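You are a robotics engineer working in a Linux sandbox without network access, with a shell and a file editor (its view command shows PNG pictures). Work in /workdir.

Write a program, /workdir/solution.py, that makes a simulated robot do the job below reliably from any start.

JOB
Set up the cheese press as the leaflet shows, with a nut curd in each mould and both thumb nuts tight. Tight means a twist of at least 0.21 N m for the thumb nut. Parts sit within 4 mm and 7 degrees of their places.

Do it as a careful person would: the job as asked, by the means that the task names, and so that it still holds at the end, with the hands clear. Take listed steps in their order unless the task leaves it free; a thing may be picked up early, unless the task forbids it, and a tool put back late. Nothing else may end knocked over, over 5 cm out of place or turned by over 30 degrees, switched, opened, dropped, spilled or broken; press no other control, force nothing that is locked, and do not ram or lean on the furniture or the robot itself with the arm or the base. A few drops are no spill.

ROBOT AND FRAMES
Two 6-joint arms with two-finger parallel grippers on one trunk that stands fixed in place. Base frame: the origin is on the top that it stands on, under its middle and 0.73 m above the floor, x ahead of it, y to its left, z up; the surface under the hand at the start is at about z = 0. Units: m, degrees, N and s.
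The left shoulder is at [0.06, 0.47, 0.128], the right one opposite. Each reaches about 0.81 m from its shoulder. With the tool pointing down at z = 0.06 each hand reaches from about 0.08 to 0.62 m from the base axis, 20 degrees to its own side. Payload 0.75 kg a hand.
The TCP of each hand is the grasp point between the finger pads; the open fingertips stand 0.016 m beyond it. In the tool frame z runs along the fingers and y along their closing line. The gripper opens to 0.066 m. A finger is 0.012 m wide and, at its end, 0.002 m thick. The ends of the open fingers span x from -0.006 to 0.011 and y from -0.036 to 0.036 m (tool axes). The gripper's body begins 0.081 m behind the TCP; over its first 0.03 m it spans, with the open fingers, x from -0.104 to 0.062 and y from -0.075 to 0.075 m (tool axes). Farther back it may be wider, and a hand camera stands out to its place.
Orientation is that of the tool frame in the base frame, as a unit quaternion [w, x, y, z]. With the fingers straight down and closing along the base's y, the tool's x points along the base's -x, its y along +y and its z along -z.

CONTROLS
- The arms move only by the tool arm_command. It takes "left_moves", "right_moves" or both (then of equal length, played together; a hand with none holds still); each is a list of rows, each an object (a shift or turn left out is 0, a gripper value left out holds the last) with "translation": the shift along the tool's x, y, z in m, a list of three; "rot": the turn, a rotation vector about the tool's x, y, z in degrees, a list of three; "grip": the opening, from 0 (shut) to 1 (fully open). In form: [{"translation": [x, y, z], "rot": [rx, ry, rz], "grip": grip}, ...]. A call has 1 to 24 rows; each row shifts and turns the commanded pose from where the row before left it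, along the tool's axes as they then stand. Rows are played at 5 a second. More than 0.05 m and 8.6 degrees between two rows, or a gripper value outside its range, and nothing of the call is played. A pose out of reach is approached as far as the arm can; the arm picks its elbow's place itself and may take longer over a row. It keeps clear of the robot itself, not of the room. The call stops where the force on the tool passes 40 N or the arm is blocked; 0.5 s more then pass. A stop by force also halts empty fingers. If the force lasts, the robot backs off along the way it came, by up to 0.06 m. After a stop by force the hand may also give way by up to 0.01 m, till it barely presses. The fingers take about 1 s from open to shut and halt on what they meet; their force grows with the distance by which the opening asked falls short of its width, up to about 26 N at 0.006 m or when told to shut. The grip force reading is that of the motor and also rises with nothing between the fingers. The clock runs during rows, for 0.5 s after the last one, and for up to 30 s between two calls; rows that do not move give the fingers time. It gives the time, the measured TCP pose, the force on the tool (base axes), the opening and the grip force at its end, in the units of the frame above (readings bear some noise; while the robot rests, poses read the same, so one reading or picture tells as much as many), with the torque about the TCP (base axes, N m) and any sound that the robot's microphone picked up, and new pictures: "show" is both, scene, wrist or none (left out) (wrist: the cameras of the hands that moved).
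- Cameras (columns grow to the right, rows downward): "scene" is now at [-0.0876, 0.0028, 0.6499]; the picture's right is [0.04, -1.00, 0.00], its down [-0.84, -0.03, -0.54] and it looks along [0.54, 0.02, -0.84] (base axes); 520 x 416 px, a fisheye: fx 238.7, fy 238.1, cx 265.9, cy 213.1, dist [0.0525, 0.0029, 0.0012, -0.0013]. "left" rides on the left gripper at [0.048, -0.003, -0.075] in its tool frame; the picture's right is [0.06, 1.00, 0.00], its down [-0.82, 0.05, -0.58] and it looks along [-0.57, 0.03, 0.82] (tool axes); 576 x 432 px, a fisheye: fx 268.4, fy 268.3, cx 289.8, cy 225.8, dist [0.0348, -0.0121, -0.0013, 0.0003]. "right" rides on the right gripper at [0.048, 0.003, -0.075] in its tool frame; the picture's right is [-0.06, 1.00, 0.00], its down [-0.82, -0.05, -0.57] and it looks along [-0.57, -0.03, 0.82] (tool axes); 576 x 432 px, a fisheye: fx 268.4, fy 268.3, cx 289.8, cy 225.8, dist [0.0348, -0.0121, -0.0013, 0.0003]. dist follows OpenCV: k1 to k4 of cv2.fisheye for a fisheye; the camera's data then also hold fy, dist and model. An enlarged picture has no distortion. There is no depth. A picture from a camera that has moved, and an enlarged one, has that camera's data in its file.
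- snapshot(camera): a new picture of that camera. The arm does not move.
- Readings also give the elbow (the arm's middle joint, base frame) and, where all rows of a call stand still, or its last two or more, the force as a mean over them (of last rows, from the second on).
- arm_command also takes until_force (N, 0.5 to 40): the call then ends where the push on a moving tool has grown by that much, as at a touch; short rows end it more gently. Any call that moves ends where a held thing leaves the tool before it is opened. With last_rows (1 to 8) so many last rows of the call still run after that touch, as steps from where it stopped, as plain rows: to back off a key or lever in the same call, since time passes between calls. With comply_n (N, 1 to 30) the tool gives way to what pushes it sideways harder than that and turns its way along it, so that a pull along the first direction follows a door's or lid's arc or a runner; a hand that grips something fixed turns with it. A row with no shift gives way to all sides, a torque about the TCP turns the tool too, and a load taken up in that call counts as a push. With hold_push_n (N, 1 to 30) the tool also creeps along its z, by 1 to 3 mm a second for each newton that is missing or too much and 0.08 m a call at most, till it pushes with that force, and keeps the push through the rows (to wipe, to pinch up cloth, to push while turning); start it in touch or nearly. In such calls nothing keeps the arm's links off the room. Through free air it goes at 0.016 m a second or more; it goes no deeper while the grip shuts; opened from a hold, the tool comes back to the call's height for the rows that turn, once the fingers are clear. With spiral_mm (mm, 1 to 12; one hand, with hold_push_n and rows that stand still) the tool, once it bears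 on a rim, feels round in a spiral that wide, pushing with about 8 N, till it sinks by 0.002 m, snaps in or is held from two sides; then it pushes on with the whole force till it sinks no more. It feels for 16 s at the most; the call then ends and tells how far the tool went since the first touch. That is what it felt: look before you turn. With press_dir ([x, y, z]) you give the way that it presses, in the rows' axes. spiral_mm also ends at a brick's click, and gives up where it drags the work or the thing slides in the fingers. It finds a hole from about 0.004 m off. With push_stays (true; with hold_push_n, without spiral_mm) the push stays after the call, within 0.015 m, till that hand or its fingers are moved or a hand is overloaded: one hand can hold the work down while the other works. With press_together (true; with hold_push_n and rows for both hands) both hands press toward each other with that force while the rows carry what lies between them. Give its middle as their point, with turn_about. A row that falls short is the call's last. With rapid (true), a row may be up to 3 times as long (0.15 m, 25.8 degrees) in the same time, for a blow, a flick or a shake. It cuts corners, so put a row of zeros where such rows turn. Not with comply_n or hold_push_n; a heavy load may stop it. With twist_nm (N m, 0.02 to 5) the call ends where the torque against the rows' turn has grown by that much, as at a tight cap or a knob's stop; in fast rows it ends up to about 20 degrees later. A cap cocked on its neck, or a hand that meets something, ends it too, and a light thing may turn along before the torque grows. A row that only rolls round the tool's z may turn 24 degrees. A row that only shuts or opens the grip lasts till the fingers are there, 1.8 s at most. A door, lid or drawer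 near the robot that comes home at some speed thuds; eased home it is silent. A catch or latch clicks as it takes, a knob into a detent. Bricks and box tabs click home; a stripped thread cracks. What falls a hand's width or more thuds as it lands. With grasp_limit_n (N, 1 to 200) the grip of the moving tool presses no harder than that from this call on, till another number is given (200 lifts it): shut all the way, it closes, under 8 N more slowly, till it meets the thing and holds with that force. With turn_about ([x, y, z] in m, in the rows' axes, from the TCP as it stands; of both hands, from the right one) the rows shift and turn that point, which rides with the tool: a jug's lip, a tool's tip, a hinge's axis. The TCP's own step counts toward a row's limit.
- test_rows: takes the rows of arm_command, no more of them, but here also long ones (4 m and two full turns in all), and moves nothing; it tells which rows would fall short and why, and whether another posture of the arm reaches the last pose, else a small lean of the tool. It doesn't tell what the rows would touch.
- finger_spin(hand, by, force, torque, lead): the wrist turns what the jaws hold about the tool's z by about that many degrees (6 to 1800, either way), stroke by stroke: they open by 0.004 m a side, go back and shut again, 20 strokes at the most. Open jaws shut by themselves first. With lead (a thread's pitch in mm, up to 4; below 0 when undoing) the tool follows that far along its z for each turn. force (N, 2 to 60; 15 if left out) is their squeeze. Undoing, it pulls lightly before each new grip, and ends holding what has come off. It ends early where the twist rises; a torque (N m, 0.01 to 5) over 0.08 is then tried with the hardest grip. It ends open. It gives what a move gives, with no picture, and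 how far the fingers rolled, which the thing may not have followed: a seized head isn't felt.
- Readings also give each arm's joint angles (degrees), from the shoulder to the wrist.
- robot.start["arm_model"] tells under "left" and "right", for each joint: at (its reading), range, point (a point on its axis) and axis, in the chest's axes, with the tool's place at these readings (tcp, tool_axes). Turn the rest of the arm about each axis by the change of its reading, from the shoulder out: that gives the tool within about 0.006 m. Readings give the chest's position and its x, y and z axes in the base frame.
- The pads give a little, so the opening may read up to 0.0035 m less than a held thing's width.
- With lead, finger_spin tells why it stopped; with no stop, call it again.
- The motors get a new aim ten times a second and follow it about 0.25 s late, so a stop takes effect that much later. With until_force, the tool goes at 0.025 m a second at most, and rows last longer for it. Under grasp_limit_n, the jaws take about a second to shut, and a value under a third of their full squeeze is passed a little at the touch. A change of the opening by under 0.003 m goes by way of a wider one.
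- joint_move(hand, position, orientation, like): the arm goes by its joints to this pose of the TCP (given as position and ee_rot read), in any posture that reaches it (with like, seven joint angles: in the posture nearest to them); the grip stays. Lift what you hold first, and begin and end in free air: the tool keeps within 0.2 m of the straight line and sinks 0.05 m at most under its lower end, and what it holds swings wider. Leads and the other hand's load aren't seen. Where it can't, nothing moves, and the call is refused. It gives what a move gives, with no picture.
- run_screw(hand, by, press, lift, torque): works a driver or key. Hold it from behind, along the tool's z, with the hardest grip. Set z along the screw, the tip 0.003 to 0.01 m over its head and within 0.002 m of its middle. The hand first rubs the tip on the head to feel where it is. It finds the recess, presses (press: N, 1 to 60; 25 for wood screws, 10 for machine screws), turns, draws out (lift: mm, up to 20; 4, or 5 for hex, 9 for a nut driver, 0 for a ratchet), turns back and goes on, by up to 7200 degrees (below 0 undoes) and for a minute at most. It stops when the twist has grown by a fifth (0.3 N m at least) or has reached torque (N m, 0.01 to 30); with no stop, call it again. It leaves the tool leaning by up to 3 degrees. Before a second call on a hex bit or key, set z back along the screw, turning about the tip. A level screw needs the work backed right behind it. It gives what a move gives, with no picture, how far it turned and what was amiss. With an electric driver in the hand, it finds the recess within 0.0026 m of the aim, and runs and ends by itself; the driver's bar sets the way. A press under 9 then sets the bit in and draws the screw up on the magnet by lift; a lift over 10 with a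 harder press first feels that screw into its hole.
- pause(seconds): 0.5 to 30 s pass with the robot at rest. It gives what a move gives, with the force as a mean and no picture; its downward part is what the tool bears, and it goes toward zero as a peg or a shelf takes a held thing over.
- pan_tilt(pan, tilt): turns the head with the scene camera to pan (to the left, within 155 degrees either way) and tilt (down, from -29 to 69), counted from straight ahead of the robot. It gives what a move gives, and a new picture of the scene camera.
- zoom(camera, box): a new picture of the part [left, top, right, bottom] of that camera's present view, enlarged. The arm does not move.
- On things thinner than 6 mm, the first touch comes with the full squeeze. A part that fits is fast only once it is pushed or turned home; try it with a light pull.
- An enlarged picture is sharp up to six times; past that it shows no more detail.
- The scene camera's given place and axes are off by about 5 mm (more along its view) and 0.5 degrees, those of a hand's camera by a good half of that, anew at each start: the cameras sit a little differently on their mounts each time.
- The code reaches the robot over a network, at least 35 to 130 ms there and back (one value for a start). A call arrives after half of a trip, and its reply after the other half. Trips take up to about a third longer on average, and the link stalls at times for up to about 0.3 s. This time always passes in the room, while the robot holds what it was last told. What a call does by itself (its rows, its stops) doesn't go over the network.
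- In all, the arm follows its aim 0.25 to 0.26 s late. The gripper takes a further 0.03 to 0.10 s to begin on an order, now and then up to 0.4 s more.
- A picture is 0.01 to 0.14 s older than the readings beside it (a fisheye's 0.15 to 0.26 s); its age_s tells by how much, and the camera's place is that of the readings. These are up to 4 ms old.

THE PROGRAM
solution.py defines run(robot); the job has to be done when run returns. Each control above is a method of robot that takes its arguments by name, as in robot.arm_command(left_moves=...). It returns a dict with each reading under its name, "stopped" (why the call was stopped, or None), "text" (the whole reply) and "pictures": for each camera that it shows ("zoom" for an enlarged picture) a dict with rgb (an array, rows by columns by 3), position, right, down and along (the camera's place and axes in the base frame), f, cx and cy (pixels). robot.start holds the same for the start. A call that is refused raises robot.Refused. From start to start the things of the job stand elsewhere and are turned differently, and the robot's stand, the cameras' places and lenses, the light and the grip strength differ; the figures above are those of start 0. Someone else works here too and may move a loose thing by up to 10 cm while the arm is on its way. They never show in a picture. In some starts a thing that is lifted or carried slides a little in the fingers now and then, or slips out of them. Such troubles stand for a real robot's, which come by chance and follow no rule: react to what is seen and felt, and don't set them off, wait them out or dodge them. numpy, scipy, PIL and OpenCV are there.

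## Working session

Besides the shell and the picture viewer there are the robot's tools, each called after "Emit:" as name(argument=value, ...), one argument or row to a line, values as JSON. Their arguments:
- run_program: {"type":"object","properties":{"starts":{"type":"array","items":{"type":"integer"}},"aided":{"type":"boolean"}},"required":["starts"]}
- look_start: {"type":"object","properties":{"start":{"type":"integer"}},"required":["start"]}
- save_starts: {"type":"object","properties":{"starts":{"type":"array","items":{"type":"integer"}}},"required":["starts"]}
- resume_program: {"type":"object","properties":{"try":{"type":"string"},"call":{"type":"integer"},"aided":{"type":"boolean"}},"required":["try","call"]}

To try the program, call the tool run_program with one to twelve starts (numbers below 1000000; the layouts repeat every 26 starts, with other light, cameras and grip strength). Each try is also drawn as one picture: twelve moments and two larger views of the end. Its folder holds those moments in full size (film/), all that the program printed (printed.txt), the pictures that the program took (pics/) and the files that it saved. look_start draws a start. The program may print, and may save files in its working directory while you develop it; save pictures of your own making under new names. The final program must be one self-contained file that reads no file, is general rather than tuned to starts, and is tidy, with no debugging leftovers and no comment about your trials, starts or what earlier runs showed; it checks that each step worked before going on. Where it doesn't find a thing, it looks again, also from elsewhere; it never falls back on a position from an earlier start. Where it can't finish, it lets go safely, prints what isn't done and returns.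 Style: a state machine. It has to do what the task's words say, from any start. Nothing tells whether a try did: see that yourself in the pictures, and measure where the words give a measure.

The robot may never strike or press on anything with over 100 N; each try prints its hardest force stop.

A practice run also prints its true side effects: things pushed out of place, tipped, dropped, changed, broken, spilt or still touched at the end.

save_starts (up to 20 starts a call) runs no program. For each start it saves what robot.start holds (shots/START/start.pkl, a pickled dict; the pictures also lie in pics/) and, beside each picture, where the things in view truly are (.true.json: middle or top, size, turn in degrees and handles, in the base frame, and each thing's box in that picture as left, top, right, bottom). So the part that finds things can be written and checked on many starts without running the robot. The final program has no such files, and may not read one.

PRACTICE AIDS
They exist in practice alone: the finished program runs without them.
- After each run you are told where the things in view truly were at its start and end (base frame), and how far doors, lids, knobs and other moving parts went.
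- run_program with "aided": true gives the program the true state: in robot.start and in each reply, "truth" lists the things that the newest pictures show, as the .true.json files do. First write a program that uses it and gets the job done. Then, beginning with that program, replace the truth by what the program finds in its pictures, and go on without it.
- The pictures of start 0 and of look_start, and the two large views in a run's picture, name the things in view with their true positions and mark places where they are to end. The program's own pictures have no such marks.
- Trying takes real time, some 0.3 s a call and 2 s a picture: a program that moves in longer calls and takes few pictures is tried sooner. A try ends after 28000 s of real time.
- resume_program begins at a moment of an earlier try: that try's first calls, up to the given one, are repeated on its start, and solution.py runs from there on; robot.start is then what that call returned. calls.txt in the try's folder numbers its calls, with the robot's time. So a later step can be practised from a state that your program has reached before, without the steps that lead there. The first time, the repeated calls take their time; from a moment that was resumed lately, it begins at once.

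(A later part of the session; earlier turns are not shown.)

```bash
cd /workdir && ls && wc -l src/*.py && cat src/1_geometry.py src/2_parts.py
```

```text
build.py
dev.py
exp
mont.py
pics
runs
shots
solution.py
src
start0
sub.py
v
  215 src/1_geometry.py
  116 src/2_parts.py
  292 src/3_vision.py
  227 src/4_table.py
  195 src/5_arm.py
  190 src/6_plan.py
  427 src/7_job.py
 1662 total
"""Sets up the nut cheese press: discs, moulds, curds, followers, cross bar, springs, thumb nuts.

The scene camera maps the table. The arms' readings are some degrees off, so each picture of a
hand's camera is fitted to that map, which tells where the hand truly is, and the part between the
fingers is measured in the same way. A state machine (class Job) takes the parts in the leaflet's
order and checks each step. Lengths are in m, angles in degrees, poses are 4 x 4 matrices.
"""
import contextlib
import itertools
from collections import Counter, namedtuple

import cv2
import numpy as np
from scipy import ndimage
from scipy.optimize import linprog
from scipy.spatial import cKDTree
from scipy.spatial.transform import Rotation

MM = 0.001
X, Y, Z = np.eye(3)


class Setback(Exception):
    """A step did not work; the message says what was seen or felt."""


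# ---------------------------------------------------------------- geometry

def norm(v):
    return np.linalg.norm(v, axis=-1)


def unit(v):
    v = np.asarray(v, float)
    return v / np.maximum(norm(v), 1e-12)[..., None]


def wrap(angle):
    return (angle + 180.0) % 360.0 - 180.0


def heading(v):
    return np.degrees(np.arctan2(v[1], v[0]))


def angle_between(a, b):
    return np.degrees(np.arctan2(norm(np.cross(a, b)), np.dot(a, b)))


def turn(vector):
    """The rotation matrix of a rotation vector."""
    return cv2.Rodrigues(np.radians(np.asarray(vector, float)))[0]


def turn_vector(matrix):
    return Rotation.from_matrix(matrix[:3, :3]).as_rotvec(degrees=True)


def swing(a, b):
    """The shortest rotation that takes direction a to direction b."""
    axis = np.cross(unit(a), unit(b))
    return turn(unit(axis if norm(axis) > 1e-9 else np.cross(a, [0.6, 0.8, 0])) * angle_between(a, b))


def frame(rotation=np.eye(3), place=(0, 0, 0)):
    pose = np.eye(4)
    pose[:3, :3], pose[:3, 3] = rotation, place
    return pose


def shifted(pose, by):
    return frame(pose[:3, :3], pose[:3, 3] + by)


def about(rotation, pivot):
    return frame(rotation, pivot - rotation @ pivot)


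def inverse(pose):
    return frame(pose[:3, :3].T, -pose[:3, :3].T @ pose[:3, 3])


def moved(pose, points):
    return np.asarray(points) @ pose[:3, :3].T + pose[:3, 3]


def ring(count):
    angles = np.arange(count) * 2 * np.pi / count
    return np.stack([np.cos(angles), np.sin(angles), 0 * angles], 1)


def ramp(value, zero, one):
    return np.clip((value - zero) / (one - zero), 0, 1)


# ---------------------------------------------------------------- shapes
# A shape gives its visible edges as rows of point, step along the edge and outward direction
# (zero at a crease), tells which sight lines it blocks, and has points on its skin.

def line_edge(a, b, outward):
    count = max(2, int(norm(b - a) / (2 * MM)))
    points = a + (np.arange(count)[:, None] + 0.5) / count * (b - a)
    return np.hstack([points, np.tile(np.r_[(b - a) / count, outward], (count, 1))])


def slab(start, step, low, high):
    """The stretch of start + t * step that lies between low and high."""
    step = np.where(np.abs(step) < 1e-12, 1e-12, step)
    a, b = (low - start) / step, (high - start) / step
    return np.minimum(a, b), np.maximum(a, b)


class Tube:
    """An upright cylinder with a bore and bevelled ends; its measures are given in mm."""

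    def __init__(self, radius, low, high, bore=0, bevels=(0, 0), x=0, outside=True):
        self.radius, self.low, self.high, self.bore = radius * MM, low * MM, high * MM, bore * MM
        self.bevels, self.centre, self.outside = np.array(bevels) * MM, X * x * MM, outside

    def corners(self):
        """Radius, height, the normals (radial, up) of the faces that meet, and if it is a crease."""
        for radius, side in [(self.radius, 1)] * self.outside + [(self.bore, -1)] * bool(self.bore):
            for height, up, bevel in zip((self.low, self.high), (-1, 1), self.bevels):
                if bevel:
                    yield radius, height - up * bevel, (side, 0), (side, up), up > 0
                    yield radius - side * bevel, height, (side, up), (0, up), False
                else:
                    yield radius, height, (side, 0), (0, up), True

    def edges(self, eye):
        eye = eye - self.centre
        radial = ring(64)
        rows = []
        for radius, height, first, second, crease in self.corners():
            points = radius * radial + height * Z
            normals = [n[0] * radial + n[1] * Z for n in (first, second)]
            facing = [((eye - points) * n).sum(1) > 0 for n in normals]
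            outline = facing[0] ^ facing[1]
            step = np.cross(Z, radial) * radius * 2 * np.pi / len(radial)
            row = np.hstack([points, step, sum(normals) * outline[:, None]])
            rows.append(row[outline | (facing[0] & crease)])
        if self.outside and norm(eye[:2]) > self.radius:
            spread = np.degrees(np.arccos(self.radius / norm(eye[:2])))
            for side in (-1, 1):
                out = turn(Z * (heading(eye) + side * spread))[:, 0]
                rows.append(line_edge(self.radius * out + (self.low + self.bevels[0]) * Z,
                                      self.radius * out + (self.high - self.bevels[1]) * Z, out))
        return np.vstack(rows) + np.r_[self.centre, np.zeros(6)]

    def blocks(self, eye, points):
        start, step = eye - self.centre, points - eye
        a, b = (step[:, :2] ** 2).sum(1) + 1e-15, step[:, :2] @ start[:2]

        def within(radius):
            root = np.sqrt(np.maximum(b * b - a * (start[:2] @ start[:2] - radius ** 2), 0))
            return (-b - root) / a, (-b + root) / a

        skin = 0.15 * MM
        enter, leave = slab(start[2], step[:, 2], self.low + self.bevels[0] + skin,
                            self.high - self.bevels[1] - skin)
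        outer = within(self.radius - skin)
        enter = np.maximum(np.maximum(enter, outer[0]), 0)
        leave = np.minimum(np.minimum(leave, outer[1]), 1)
        inner = within(self.bore + skin)
        return (enter < leave) & ~((inner[0] <= enter) & (leave <= inner[1]))

    def skin(self):
        levels = np.linspace(self.low, self.high, 2 + int((self.high - self.low) / (10 * MM)))
        rim = self.radius * ring(16 if self.radius > 10 * MM else 6)
        return np.vstack([self.centre + rim + level * Z for level in levels])


class Block:
    """A box that stands on z = 0; its measures are given in mm. Unless `whole`, only its top is seen."""

    def __init__(self, length, width, height, rounding=0, whole=False):
        self.half = np.array([length, width, 0]) * MM / 2
        self.height, self.rounding, self.whole = height * MM, rounding * MM, whole

    def edges(self, eye):
        rows = []
        for out in (X, Y, -X, -Y):
            along = np.cross(Z, out)
            along = along * (abs(along @ self.half) - 2 * self.rounding)
            middle = out * self.half + self.height * Z - 0.3 * self.rounding * (out + Z)
            facing = (eye - middle) @ out > 0
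            rows.append(line_edge(middle - along, middle + along, out * (not facing)))
            if facing and self.whole:
                middle = middle - (self.height - 0.6 * self.rounding) * Z
                rows.append(line_edge(middle - along, middle + along, -Z))
        return np.vstack(rows)

    def blocks(self, eye, points):
        skin = 0.3 * self.rounding + 0.15 * MM
        enter, leave = slab(eye, points - eye, skin - self.half, self.half + self.height * Z - skin)
        return np.maximum(enter.max(1), 0) < np.minimum(leave.min(1), 1)

    def skin(self):
        spans = [np.linspace(-h, h, 2 + int(h / (6 * MM))) for h in self.half[:2]]
        return np.array([(x, y, self.height) for x in spans[0] for y in spans[1]])


class Wires:
    """Fixed straight edges, each as start, end and outward direction."""

    def __init__(self, lines):
        self.rows = np.vstack([line_edge(*line) for line in lines])

    def edges(self, eye):
        return self.rows

    def blocks(self, eye, points):
        return np.zeros(len(points), bool)


# ---------------------------------------------------------------- the parts

PLATE, PIN_X, ROD_X, ROD_TOP = 16, 41, 100, 146  # measures of the press base, mm
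BOARD_TOP = 10 * MM

SHAPES = {
    "board": [Block(720, 320, 10, rounding=2)],
    "leaflet": [Block(432, 326, 1)],
    "base": [Block(250, 90, PLATE, rounding=1.5)]
    + [Tube(4, PLATE, PLATE + 8, bevels=(0, 1), x=side * PIN_X) for side in (-1, 1)]
    + [Tube(4, PLATE, ROD_TOP, bevels=(0, 1.2), x=side * ROD_X) for side in (-1, 1)],
    "disc": [Tube(24, 0, 10, bore=4.7, bevels=(1, 1))],
    "mould": [Tube(29, 0, 50, bore=25, bevels=(1, 1))],
    "curd": [Tube(23, 0, 28, bevels=(2, 2))],
    "follower": [Tube(24.2, 0, 10, bevels=(1, 0)), Tube(12, 10, 36, bevels=(0, 0.8))],
    "bar": [Block(240, 30, 12, rounding=0.5, whole=True)]
    + [Tube(12, 0, 12, bore=4.5, x=side * ROD_X, outside=False) for side in (-1, 1)],
    "spring": [Tube(8.3, 0, 24, bore=6.5, bevels=(1, 1))],
    "nut": [Tube(15.7, 0, 16, bore=4.4, bevels=(1, 1))],
}

# In mm: the width at the grip, the grip's height on the part, the seat along the base and above its
# underside, the height at which the part meets what guides it, and how far off it may then be.
# `guide` names the part on which it is centred.
Part = namedtuple("Part", "width grip x seat entry play guide")
PARTS = {
    "disc": Part(48, 5.5, PIN_X, PLATE, PLATE + 8, 0.9, None),
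    "mould": Part(58, 35, PIN_X, PLATE, PLATE + 10, 1.2, "disc"),
    "curd": Part(46, 20, PIN_X, PLATE + 10, PLATE + 50, 1.5, "mould"),
    "follower": Part(24, 23, PIN_X, PLATE + 38, PLATE + 50, 1.1, "mould"),
    "bar": Part(30, 5.5, 0, PLATE + 74, ROD_TOP, 0.7, None),
    "spring": Part(17, 16, ROD_X, PLATE + 86, ROD_TOP, 1.4, None),
    "nut": Part(31, 6.5, ROD_X, ROD_TOP - 11.7, ROD_TOP, 0.8, None),
}
STEPS = [(kind, end) for kind in PARTS for end in ((0,) if kind == "bar" else (-1, 1))]


class Thing:
    """A part and its pose; the origin is the middle of its underside, z is its axis."""

    def __init__(self, kind, pose, shapes=None):
        self.kind, self.pose, self.shapes = kind, pose, shapes or SHAPES[kind]

    @property
    def foot(self):
        return self.pose[:3, 3]

    @property
    def axis(self):
        return self.pose[:3, 2]

    @property
    def height(self):
        return max(s.high if isinstance(s, Tube) else s.height for s in self.shapes)

    @property
    def middle(self):
        return self.foot + self.axis * self.height / 2

    def at(self, pose):
        return Thing(self.kind, pose, self.shapes)

    def flipped(self):
        return self.at(self.pose @ about(turn(Y * 180), Z * self.height / 2))

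    def skin(self):
        return moved(self.pose, np.vstack([shape.skin() for shape in self.shapes]))

    def edges(self, eye):
        rows = np.vstack([shape.edges(moved(inverse(self.pose), eye)) for shape in self.shapes])
        rows = (rows.reshape(-1, 3) @ self.pose[:3, :3].T).reshape(-1, 9)
        return rows + np.r_[self.foot, np.zeros(6)]

    def blocks(self, eye, points):
        back = inverse(self.pose)
        eye, points = moved(back, eye), moved(back, points)
        return np.any([shape.blocks(eye, points) for shape in self.shapes], axis=0)


# ---------------------------------------------------------------- the gripper
# Points of a finger in mm: x and z in the tool frame, y outward from its tip.

FINGER_EDGES = [((-2.0, 0.26, 14), (-25.1, 6.7, -50), (-1, 0, 0)),
                ((9.3, 3.75, 14), (17.6, 22.0, -28), (1, 1, 0))]
FINGER_LUMPS = [[(-2, 0, 16), (9, 0, 16), (9, 3, 16), (-29, 7, -58), (-29, 28, -58), (20, 5, -40), (20, 27, -40)],
                [(x, y, z) for y in (6, 29) for x, z in ((20, -39), (29, -46), (31, -55), (22, -80), (-22, -80), (-22, -58))]]
# Boxes round the gripper, as low and high corner in mm: those of a finger, and those of its body.
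FINGER_BOXES = [((-3, 0, 10), (10, 5, 16)), ((-7, 0, 0), (12, 10, 10)), ((-13, 1, -15), (15, 16, 0)),
                ((-18, 3, -30), (18, 23, -15)), ((-29, 4, -81), (31, 29, -30))]
BODY_BOXES = [((-22, -75, -111), (22, 75, -81)), ((20, -24, -130), (75, 24, -73)),
              ((-106, -28, -150), (-20, 28, -96)), ((-35, -35, -235), (35, 35, -111))]


def finger_points(points, side, opening):
    return (np.array(points) * MM + Y * opening / 2) * [1, side, 1]


def finger_edges(opening):
    return Wires([(*finger_points((a, b), side, opening), np.array(out) * [1, side, 1])
                  for side in (-1, 1) for a, b, out in FINGER_EDGES])


def gripper_boxes(opening):
    fingers = [np.sort(finger_points(FINGER_BOXES, side, opening), axis=1) for side in (-1, 1)]
    return np.vstack([*fingers, np.array(BODY_BOXES) * MM])


def mask_fingers(view, tool, opening):
    for side, lump in itertools.product((-1, 1), FINGER_LUMPS):
        corners = moved(tool, finger_points(lump, side, opening))
        points = np.vstack([np.linspace(a, b, 6) for a, b in itertools.combinations(corners, 2)])
        hull = cv2.convexHull(np.int32(view.project(points)))
        cv2.fillConvexPoly(view.usable, hull, 0)
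        cv2.polylines(view.usable, [hull], True, 0, 5)
```

```bash
cd /workdir && cat src/3_vision.py
```

```text
# ---------------------------------------------------------------- pictures

# Colours as logarithms of brightness, of red over green and of green over blue, counted from the
# board's, with the things that show them.
PALETTE = [("board", 0, 0, 0), ("board", -0.7, 0.02, 0), ("table", 0.36, 0.28, 0.08), ("table", -0.4, 0.32, 0.11),
           ("cloth mould", 0.2, 0.2, 0.03), ("cloth", -0.3, 0.75, -0.02), ("cloth", 0.1, 0.42, -0.04),
           ("base leaflet mould spring nut", 0.35, 0.17, -0.07), ("base leaflet mould spring nut", -0.7, 0.16, -0.1),
           ("disc", 0, -0.29, -0.47), ("curd", 0.7, 0.22, 0.15), ("curd", 0.1, 0.29, 0.28),
           ("follower", -0.12, 0.47, 0.29), ("bar", -0.55, 0.5, 0.1)]


def tones(rgb):
    return np.log(rgb + 12) @ np.float32([(1 / 3, 1, 0), (1 / 3, -1, 1), (1 / 3, 0, -1)])


def nearest_colours(rgb, green):
    """The numbers of the palette's colours, given the board's tones in that camera."""
    weights = np.float32([0.1, 1, 1])
    palette = np.float32([entry[1:] for entry in PALETTE]) * weights
    return ((tones(rgb) - green) * weights @ palette.T - (palette ** 2).sum(1) / 2).argmax(-1)


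def coloured_like(kind, numbers):
    return np.array([kind in entry[0] for entry in PALETTE])[numbers]


class View:
    """A picture with the lens and the pose of its camera; `usable` masks the pixels to trust."""

    def __init__(self, picture, camera=None):
        self.camera, self.image = camera, np.float32(picture["rgb"])
        axes = np.array([picture["right"], picture["down"], picture["along"]]).T
        self.pose = self.given = frame(Rotation.from_matrix(axes).as_matrix(), picture["position"])
        self.focal = np.array([picture["f"], picture.get("fy", picture["f"])])
        self.centre = np.array([picture["cx"], picture["cy"]])
        self.size = np.array(self.image.shape[1::-1])
        self.usable = np.ones(self.image.shape[:2], np.uint8)
        self.angles = np.radians(np.linspace(0, 85, 851))
        self.radii = np.tan(self.angles)
        if picture.get("model") == "fisheye":
            self.radii = self.angles * np.polyval([*picture["dist"][::-1], 1], self.angles ** 2)
            rows, columns = np.indices(self.usable.shape)
            self.usable[np.hypot(columns - self.centre[0], rows - self.centre[1]) > 0.48 * self.size[0]] = 0

    @property
    def eye(self):
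        return self.pose[:3, 3]

    def project(self, points):
        local = moved(inverse(self.pose), points)
        radius = np.interp(np.arctan2(norm(local[..., :2]), local[..., 2]), self.angles, self.radii)
        return self.centre + self.focal * unit(local[..., :2]) * radius[..., None]

    def rays(self, pixels):
        flat = (np.asarray(pixels) - self.centre) / self.focal
        angle = np.interp(norm(flat), self.radii, self.angles)[..., None]
        return np.concatenate([unit(flat) * np.sin(angle), np.cos(angle)], -1) @ self.pose[:3, :3].T

    def on_level(self, pixels, height):
        rays = self.rays(pixels)
        return self.eye + rays * ((height - self.eye[2]) / np.minimum(rays[..., 2:], -1e-3))

    def shows(self, pixels):
        inside = np.all((pixels > 2) & (pixels < self.size - 3), axis=-1)
        index = np.int32(np.clip(pixels + 0.5, 0, self.size - 1))
        return inside & (self.usable[index[..., 1], index[..., 0]] > 0)

    def sees(self, points, things):
        return self.shows(self.project(points)) & ~np.any([thing.blocks(self.eye, points) for thing in things], axis=0)

    def zoom(self, robot, pixel):
        """A new picture round a pixel, six times enlarged, from this view's camera as it stands."""
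        half = self.size[0] // 12 + 1
        middle = np.int32(np.clip(pixel, half, self.size - half))
        box = [*(middle - half).tolist(), *(middle + half).tolist()]
        view = View(robot.zoom(camera=self.camera, box=box)["pictures"]["zoom"])
        view.pose = self.pose @ inverse(self.given) @ view.given
        return view

    def colours(self, pixels, blur=0):
        image = cv2.GaussianBlur(self.image, (0, 0), blur) if blur else self.image
        return cv2.remap(image, np.float32(pixels), None, cv2.INTER_LINEAR, borderMode=cv2.BORDER_REPLICATE)


class Chart:
    """The table as seen from one place, cell by cell: its colours, and the cells that no known thing explains."""

    CELL = 1.5 * MM
    POINTS = np.mgrid[-0.03:0.69:CELL, -0.66:0.66:CELL, BOARD_TOP:1].transpose(1, 2, 3, 0)[:, :, 0]

    def __init__(self, wide, closeups=(), green=None):
        self.views, self.eye = list(closeups) or [wide], wide.eye
        rgb, sharp = np.zeros((2, *self.POINTS.shape), np.float32)
        self.open = np.zeros(rgb.shape[:2], bool)
        for view in [wide, *closeups]:
            coarse = np.float32(view.project(self.POINTS[::4, ::4] + 1.5 * self.CELL * (X + Y)))
            pixels = cv2.resize(coarse, None, fx=4, fy=4)[:len(rgb), :rgb.shape[1]]
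            shown = cv2.remap(view.usable, pixels, None, cv2.INTER_NEAREST) > 0
            rgb[shown], sharp[shown] = view.colours(pixels, blur=1.2)[shown], view.colours(pixels)[shown]
            self.open |= shown
        if green is None:
            hues = tones(rgb[self.open][::7])
            green = np.median(hues[np.abs(hues[:, 1] - np.percentile(hues[:, 1], 10)) < 0.05], axis=0)
        self.green, self.numbers = green, nearest_colours(rgb, green)
        self.roughness = cv2.GaussianBlur(np.abs(tones(sharp) - tones(rgb))[..., 0], (0, 0), 2)

    def cells(self, points):
        rays = points - self.eye
        spots = self.eye + rays * (BOARD_TOP - self.eye[2]) / np.minimum(rays[..., 2:], -MM)
        return np.int32(np.round((spots - self.POINTS[0, 0])[..., :2] / self.CELL))

    def window(self, low, high):
        return tuple(slice(*np.clip((a, b), 0, size)) for a, b, size in zip(low, high, self.open.shape))

    def outline(self, thing):
        """A window of cells round a thing, and those in it that the thing covers."""
        cells = self.cells(thing.skin())
        window = self.window(cells.min(0) - 12, cells.max(0) + 12)
        behind = self.eye + 1.3 * (self.POINTS[window] - self.eye)
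        return window, thing.blocks(self.eye, behind.reshape(-1, 3)).reshape(behind.shape[:2])

    def explain(self, thing):
        window, covered = self.outline(thing)
        if covered.any():
            self.open[window] &= ~ndimage.binary_dilation(covered)

    def hides(self, thing):
        window, covered = self.outline(thing)
        return (covered & self.open[window]).sum() <= 0.6 * covered.sum()

    def matches(self, thing, reach, count=1):
        """The places within reach where a thing's colour fills its outline and ends there, as score and thing."""
        window, covered = self.outline(thing)
        if not covered.any():
            return [(0.0, thing)]
        low, high, steps = np.array([s.start for s in window]), np.array([s.stop for s in window]), int(reach / self.CELL)
        around = self.window(low - steps, high + steps)
        known = np.float32(self.open[around])
        alike = coloured = known * coloured_like(thing.kind, self.numbers[around])
        if thing.kind == "spring":
            alike = (0.3 * known + 0.7 * coloured) * ramp(self.roughness[around], 0.02, 0.05)

        def share(marked, cells):
            hits, seen = (cv2.matchTemplate(image, np.float32(cells), cv2.TM_CCORR) for image in (marked, known))
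            return hits / np.maximum(0.8 * seen + 0.2 * cells.sum(), 1)

        scores = share(alike, covered) - share(coloured, ndimage.binary_dilation(covered, iterations=3) & ~covered)
        found = []
        for _ in range(count):
            peak = np.unravel_index(scores.argmax(), scores.shape)
            shift = (np.add(peak, [s.start for s in around]) - low) * self.CELL
            shift *= (self.eye[2] - thing.middle[2]) / (self.eye[2] - BOARD_TOP) if thing.kind in PARTS else 1
            found.append((float(scores[peak]), thing.at(shifted(thing.pose, np.r_[shift, 0]))))
            cv2.circle(scores, (int(peak[1]), int(peak[0])), int(np.sqrt(covered.sum())), -1.0, -1)
        return found


def colour_match(views, green, part, others):
    """The share of a part that shows its colour, as far as it is in sight."""
    points = part.middle + 0.9 * (part.skin() - part.middle)
    others = [other for other in others if other is not part]
    rgb = np.vstack([view.colours(view.project(points)[None])[0, view.sees(points, others)] for view in views])
    return (coloured_like(part.kind, nearest_colours(rgb, green)).sum() + 1) / (len(rgb) + 2)


def coil_match(views, spring, others):
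    """How well the stripes in the pictures run along the coils of a spring, from -1 to 1."""
    rings = np.vstack([(ring(24) * radius + Z * height) * MM for radius in (6.4, 8.4) for height in range(2, 23, 2)])
    points, ahead = moved(spring.pose, rings), moved(spring.pose @ frame(turn(Z)), rings)
    changes = np.zeros((0, 2))
    for view in views:
        pixels = view.project(points)
        along = unit(view.project(ahead) - pixels)
        steps = np.stack([along[:, ::-1] * [1, -1], along], 1)
        change = tones(view.colours(pixels[:, None] + steps)) - tones(view.colours(pixels[:, None] - steps))
        changes = np.vstack([changes, np.abs(change[view.sees(points, [spring, *others]), :, 0])])
    across, along = changes.sum(0)
    return (across - along) / (across + along + 0.05 * len(changes) + 1)


# ---------------------------------------------------------------- fitting shapes to pictures

class Probes:
    """Points on the visible edges of things, each with the picture's edges found across it."""

    PEAKS = 5

    def __init__(self, view, things, others, pivot, spread, spacing):
        edges = np.vstack([thing.edges(view.eye) for thing in things])
        pixels = view.project(edges[:, :3])
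        along = view.project(edges[:, :3] + edges[:, 3:6] / 2) - view.project(edges[:, :3] - edges[:, 3:6] / 2)
        keep = view.shows(pixels)
        keep &= np.diff(np.cumsum(norm(along) * keep) // spacing, prepend=0) > 0
        for thing in [*things, *others]:
            keep[keep] = ~thing.blocks(view.eye, edges[keep, :3])
        edges, pixels, along = edges[keep], pixels[keep], unit(along[keep])
        points = edges[:, :3]
        normals = along[:, ::-1] * [1, -1]
        slope = np.stack([((view.project(points + axis * 1e-4) - pixels) * normals).sum(1) / 1e-4
                          for axis in (X, Y, Z)], 1)
        self.pixels, self.normals = pixels, normals
        self.slopes = np.hstack([slope, np.radians(np.cross(points - pivot, slope))]) @ spread
        self.offsets = self.strengths = np.zeros((0, self.PEAKS))
        if len(points):
            self.search(view, along)

    def search(self, view, along):
        reach = int(np.clip(3 * np.percentile(norm(self.slopes), 80) + 4, 7, 60))
        steps = np.arange(-reach, reach + 1.0)
        lines = self.pixels[:, None] + steps[:, None] * self.normals[:, None]
        colours = np.mean([view.colours(lines + s * along[:, None]) for s in (-1.5, 0, 1.5)], axis=0)
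        mean = ndimage.gaussian_filter1d(colours, 1.0, axis=1)
        change = ndimage.gaussian_filter1d(colours, 0.8, axis=1, order=1)
        shade = (change * unit(mean + 1)).sum(2)
        hue = np.sqrt(np.maximum((change ** 2).sum(2) - shade ** 2, 0))
        contrast = np.hypot(shade, 3 * hue)
        left, middle, right = contrast[:, :-2], contrast[:, 1:-1], contrast[:, 2:]
        sharp = (contrast - 0.7 * ndimage.grey_opening(contrast, size=(1, 7))) / (norm(mean) + 40)
        strength = (sharp ** 2 / (sharp ** 2 + 0.025 ** 2) * view.shows(lines))[:, 1:-1]
        strength *= (middle > left) & (middle >= right)
        offset = steps[1:-1] + 0.5 * (left - right) / np.minimum(left - 2 * middle + right, -1e-6)
        best = np.argsort(-strength, axis=1)[:, :self.PEAKS]
        self.offsets = np.clip(np.take_along_axis(offset, best, 1), -99, 99)
        self.strengths = np.take_along_axis(strength, best, 1)


def leeway(shift, tilt, axes=np.eye(3)):
    """How far a pose may be off: shifts (mm) along and turns about the given axes."""
    sizes = np.r_[np.ones(3) * shift * MM, np.ones(3) * tilt]
    return np.kron(np.eye(2), axes[:3, :3]) * sizes


def sliding(shift, yaw):
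    return leeway([shift, shift, 0.001], [0.001, 0.001, yaw])


class Fit:
    """The rigid motion that lays the edges of `things` onto those in the views.

    `spread` (see leeway) says how far they may be off, turning about `pivot`; `others` may hide
    them. `support` is the share of their edges that was found, `variance` what is left of the spread.
    """

    def __init__(self, views, things, spread, pivot, others=(), starts=40, spacing=5):
        random = np.random.default_rng(0)
        state = np.zeros(6)
        for share, count in ((1, starts), (0.25, starts // 4), (0.05, 1)):
            motion = self.motion_of(spread @ state, pivot)
            placed = [thing.at(motion @ thing.pose) for thing in things]
            self.probes = [Probes(v, placed, others, moved(motion, pivot), spread * share, spacing) for v in views]
            slopes, offsets, strengths = (np.vstack([getattr(p, name) for p in self.probes])
                                          for name in ("slopes", "offsets", "strengths"))
            self.count = len(slopes)
            if self.count < 8:
                self.motion, self.support, self.variance, self.strain = np.eye(4), 0.0, spread @ spread.T, 0.0
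                return
            trials = random.normal(size=(max(count, 1), 6)) * share
            trials[0] = 0
            step, found, stiffness = self.settle(slopes / share, offsets, strengths, state, trials,
                                                 max(1.5, 0.6 * np.median(norm(slopes))))
            state = state + step
        self.motion = self.motion_of(spread @ state, pivot)
        self.found = found
        self.support = float(found.mean())
        self.variance = spread @ np.linalg.inv(stiffness) @ spread.T
        self.strain = float(norm(state))

    def move_cameras(self, views):
        """Takes the things to be where the map has them, and the cameras to be off."""
        for view in views:
            view.pose = inverse(self.motion) @ view.pose

    @staticmethod
    def motion_of(change, pivot):
        return shifted(about(turn(change[3:]), pivot), change[:3])

    @staticmethod
    def settle(slopes, offsets, strengths, state, trials, widest):
        """Draws each trial toward the nearest edges, ever more narrowly, and keeps the best."""
        products = (slopes[:, :, None] * slopes[:, None]).reshape(-1, 36)
        for width in [*np.geomspace(widest, 0.7, 8), 0.7, 0.7]:
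            gaps = offsets - (trials @ slopes.T)[..., None]
            near = strengths * np.exp(-0.5 * np.minimum((gaps / width) ** 2, 50))
            pull = near / (near.sum(2, keepdims=True) + 0.2) / (2 * width ** 2)
            stiffness = (pull.sum(2) @ products).reshape(-1, 6, 6) + np.eye(6)
            force = (pull * gaps).sum(2) @ slopes - state - trials
            trials = trials + np.linalg.solve(stiffness, force[..., None])[..., 0]
        found = (strengths * np.exp(-0.5 * np.minimum(gaps ** 2, 50))).max(2)
        best = np.argmax(found.sum(1) - ((state + trials) ** 2).sum(1))
        return trials[best], found[best], stiffness[best]
```

```bash
cd /workdir && cat src/4_table.py
```

```text
# ---------------------------------------------------------------- the map of the table

Sighting = namedtuple("Sighting", "score thing")
LIKELY, CERTAIN = 1.0, 1.35  # scores of a sighting: up to 1 for its edges and up to 1 for its colour


def best_of(sightings, count=1):
    return sorted(itertools.starmap(Sighting, sightings), key=lambda sighting: -sighting.score)[:count]


class Table:
    """What is known of the room: board, press base, leaflet, the loose parts and the seated ones."""

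    def __init__(self, robot):
        self.robot = robot
        self.board = self.base = self.leaflet = self.overview = None
        self.loose, self.seated = [], {}
        self.doubtful = None  # the step whose seat the next survey has to check

    @property
    def open_steps(self):
        return [step for step in STEPS if step not in self.seated]

    def next_up(self):
        """The open steps of the kind that comes next, and the loose parts of that kind."""
        kinds = [kind for kind, _ in self.open_steps[:1]]
        return [step for step in self.open_steps if step[0] in kinds], [part for part in self.loose if part.kind in kinds]

    @property
    def press(self):
        return [self.base, *self.seated.values()]

    @property
    def things(self):
        return [self.board, *self.press, *self.loose]

    def beyond(self, thing, points):
        """How far points lie outside the outline of the board or the base; below zero inside it."""
        gaps = np.abs(moved(inverse(thing.pose), points)[..., :2]) - thing.shapes[0].half[:2]
        return norm(np.maximum(gaps, 0)) + np.minimum(gaps.max(-1), 0)

    def ground(self, points, margin=0.0):
        height = BOARD_TOP * (self.beyond(self.board, points) < margin)
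        plate = points[..., 2] - moved(inverse(self.base.pose), points)[..., 2] + PLATE * MM
        return np.where(self.beyond(self.base, points) < margin, plate, height)

    def obstacles(self, without=()):
        trunk = Tube(60, 0, 400).skin()
        skins = [thing.skin() for thing in [*self.press, *self.loose] if thing not in without]
        return np.vstack([trunk, self.leaflet.skin(), *skins])

    def guides(self, step):
        return [thing for key, thing in self.seated.items() if key == (PARTS[step[0]].guide, step[1])]

    def seat(self, step):
        """The pose at which a part belongs; what goes over a disc or into a mould follows that."""
        kind, end = step
        place = np.array([end * PARTS[kind].x, 0, PARTS[kind].seat]) * MM
        for guide in self.guides(step):
            place[:2] = moved(inverse(self.base.pose), guide.foot)[:2]
        return self.base.pose @ frame(place=place)

    # Finding things

    def survey(self):
        """Maps everything anew with the scene camera."""
        wide = View(self.robot.pan_tilt(pan=0, tilt=57)["pictures"]["scene"], "scene")
        if self.overview:
            wide.pose = self.overview.pose @ inverse(self.overview.given) @ wide.given
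        self.read(wide, [wide.zoom(self.robot, wide.project(X * x) + (column, 0))
                         for x in (0.17, 0.4) for column in (-120, -40, 40, 120)])

    def read(self, wide, closeups):
        if not self.overview:
            self.board = self.find_board(Chart(wide, closeups))
            fit = Fit(closeups, [self.board], leeway([6, 6, 9], 0.6), wide.eye, starts=60, spacing=10)
            if fit.support < 0.3:
                raise Setback("the prep board is not to be seen")
            fit.move_cameras([wide, *closeups])
        self.overview, chart = wide, Chart(wide, closeups)
        self.board = self.refined(chart, self.board, sliding(2, 0.3)).thing
        self.find_base(chart)
        self.find_leaflet(chart)
        self.check_seats(chart)
        for thing in [*self.press, self.leaflet]:
            chart.explain(thing)
        for kind in ("bar", "disc", "curd", "follower", "mould", "spring", "nut"):
            self.find_loose(chart, kind)

    def look_for(self, kind, chart):
        """Adds what a further picture shows of a missing part."""
        if self.doubtful:
            self.check_seats(chart)
        for thing in [*self.press, *self.loose, self.leaflet]:
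            chart.explain(thing)
        self.find_loose(chart, kind)

    def refined(self, chart, thing, spread, starts=12):
        others = [other for other in self.things if other and other.kind != thing.kind]
        fit = Fit(chart.views, [thing], spread, thing.middle if thing.kind in PARTS else thing.foot, others, starts)
        return Sighting(fit.support, thing.at(fit.motion @ thing.pose))

    @staticmethod
    def find_board(chart):
        patches, count = ndimage.label(ndimage.binary_opening(coloured_like("board", chart.numbers), iterations=2))
        if not count:
            raise Setback("the prep board is not to be seen")
        sizes = np.bincount(patches[patches > 0])
        middle, sides, yaw = cv2.minAreaRect(np.float32(chart.POINTS[sizes[patches] > sizes.max() / 20][:, :2]))
        return Thing("board", frame(turn(Z * (yaw + 90 * (sides[0] < sides[1]))), (*middle, 0)))

    def find_leaflet(self, chart):
        guesses = [frame(turn(Z * yaw) @ turn(X * 54.7), self.board.foot + 0.21 * X) @ frame(place=0.163 * Y) for yaw in range(-94, -85, 2)]
        (_, self.leaflet), = best_of(chart.matches(Thing("leaflet", pose), 0.12)[0] for pose in guesses)

    def find_base(self, chart):
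        """Follows the base with all that is on it, or finds it anew. Where it juts over the board it may tilt."""
        score, base = self.refined(chart, self.base, sliding(1.5, 0.7)) if self.base else (0, None)
        if score < 0.45:
            place = self.board.foot + BOARD_TOP * Z
            plates = [Thing("base", frame(turn(Z * yaw), place), SHAPES["base"][:1]) for yaw in range(0, 180, 4)]
            guesses = [Thing("base", plate.pose) for _, plate in best_of((chart.matches(p, 0.4)[0] for p in plates), 3)]
            (score, base), = best_of(self.refined(chart, guess, sliding(3, 2), 40) for guess in guesses)
            if self.beyond(self.board, base.skin()).max() > 20 * MM:
                score, base = self.refined(chart, base, leeway([2, 2, 0.6], 0.6), 40)
            if score < 0.3:
                raise Setback("the press base is not to be seen")
        self.base = self.base or base
        ends = frame(turn(Z * 180 * (base.pose[:3, 0] @ self.base.pose[:3, 0] < 0)))
        motion = base.pose @ ends @ inverse(self.base.pose)
        for thing in self.press:
            thing.pose = motion @ thing.pose

    def check_seats(self, chart):
        """Follows the seated parts within their play, and looks whether the latest one is really there."""
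        for step in [step for step in STEPS if step in self.seated or step == self.doubtful]:
            part = Thing(step[0], self.seat(step))
            if part.kind == "nut":
                support, part = self.refined(chart, self.seated.get(step, part), leeway([0.2, 0.2, 1], 0.1))
            else:
                support, part = self.refined(chart, part, sliding(0.7, 0.1))
            if step == self.doubtful:
                self.seated.pop(step, None)
                if support + colour_match(chart.views, chart.green, part, self.press) > 1.1:
                    self.seated[step], self.doubtful = part, None
            elif support > 0.5:
                self.seated[step] = part

    def find_loose(self, chart, kind):
        """Finds the parts of a kind that are not seated. One that is hidden now is taken to be where it was seen."""
        count = sum(step[0] == kind for step in self.open_steps)
        known = [part for part in self.loose if part.kind == kind]
        self.loose = [part for part in self.loose if part.kind != kind]
        found = [Sighting(LIKELY, part) if chart.hides(part) else self.rated(chart, part, 0.7) for part in known]
        if sum(score > CERTAIN for score, _ in found) < count:
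            samples = [part.at(shifted(part.pose, self.board.foot + BOARD_TOP * Z)) for part in upright(kind, 4)]
            hints = best_of((match for sample in samples for match in chart.matches(sample, 0.7, 4)), 4)
            found += [self.identify(chart, hint) for score, hint in hints if score > 0.15]
        for score, part in best_of(found, len(found)):
            if score >= LIKELY and count and all(norm(part.middle - other.middle) > 15 * MM for other in self.loose):
                self.loose.append(part)
                chart.explain(part)
                count -= 1

    def rated(self, chart, guess, doubt):
        """A part fitted near a guess, with how well its edges and its colour agree with the pictures."""
        support, part = self.refined(chart, guess, resting_leeway(guess, doubt))
        if part.kind == "spring":
            support += 3 * coil_match(chart.views, part, self.things) - 0.7
        return Sighting(support + chart.matches(part, 0)[0][0] - 0.1 * (part.axis[2] < 0.99), part)

    def identify(self, chart, hint):
        """How a part rests near the place of a hint: standing, leaning on an edge, or lying."""
        best = Sighting(0.0, hint)
        _, hint = chart.matches(hint, 0.025)[0]
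        for postures in (self.standing, self.lying):
            if best.score < CERTAIN:
                guesses = best_of((chart.matches(thing, 0.012)[0] for thing in postures(hint)), 3)
                best, = best_of([best, *(self.rated(chart, guess, 1.5) for _, guess in guesses)])
        return best

    def standing(self, hint):
        """The ways in which a part stands on its underside about there: on the lowest plane over the ground."""
        shape, flat = hint.shapes[0], frame(hint.pose[:3, :3], hint.foot * [1, 1, 0])
        if isinstance(shape, Tube):
            sole = (ring(24) * np.linspace(0.05, 0.95, 10)[:, None, None] * shape.radius).reshape(-1, 3)
        else:
            sole = np.mgrid[-1:1:60j, -1:1:10j, 0:1].reshape(3, -1).T * shape.half @ flat[:3, :3].T
        planes = []
        for nudge in np.vstack([0 * X, ring(4) * 6 * MM]):
            foot = flat[:3, 3] + nudge
            ground = self.ground(foot + sole)
            plane = Z * ground[0] if np.ptp(ground) < MM else linprog(Z, -(sole + Z), -ground, bounds=(None, None)).x
            if all(norm((plane - other) * [0.03, 0.03, 1]) > 2 * MM for other in planes):
                planes.append(plane)
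                rotation = swing(Z, Z - plane * [1, 1, 0]) @ flat[:3, :3]
                if isinstance(shape, Tube):
                    rotation = turn(Z * heading(-plane)) @ turn(Y * angle_between(Z, rotation[:, 2]))
                yield hint.at(frame(rotation, foot + plane * Z))

    def lying(self, hint):
        """The ways in which a part lies on its side about there."""
        place = np.r_[hint.middle[:2], self.ground(hint.middle)]
        return [part.at(shifted(part.pose, place)) for part in toppled(hint.kind, 15)]


def upright(kind, yaw_step):
    """A part standing over the origin, in each of its turns that differ."""
    return [Thing(kind, frame(turn(Z * yaw))) for yaw in range(0, 180, yaw_step if kind == "bar" else 180)]


def toppled(kind, yaw_step):
    """A round part lying on its side over the origin, in each of its turns that differ."""
    tilt, yaws = {"follower": (115, 360), "bar": (0, 0)}.get(kind, (90, 180))
    parts = [Thing(kind, frame(turn(Z * yaw) @ turn(Y * tilt))) for yaw in range(0, yaws, yaw_step)]
    return [part.at(shifted(part.pose, -np.r_[part.middle[:2], part.skin()[:, 2].min()])) for part in parts]


def resting_leeway(part, shift):
    """How far a resting part may be off its supposed pose, given a doubt in mm about its place."""
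    if part.axis[2] > 0.9995:
        return leeway([shift, shift, 0.2], [0.1, 0.1, shift])
    if abs(part.axis[2]) < 0.5:
        return leeway([shift, shift, 0.3], [0.5, 0.5, shift * (1 if part.kind == "bar" else 4)])
    return leeway([shift, shift, 0.5], shift * 1.5)
```

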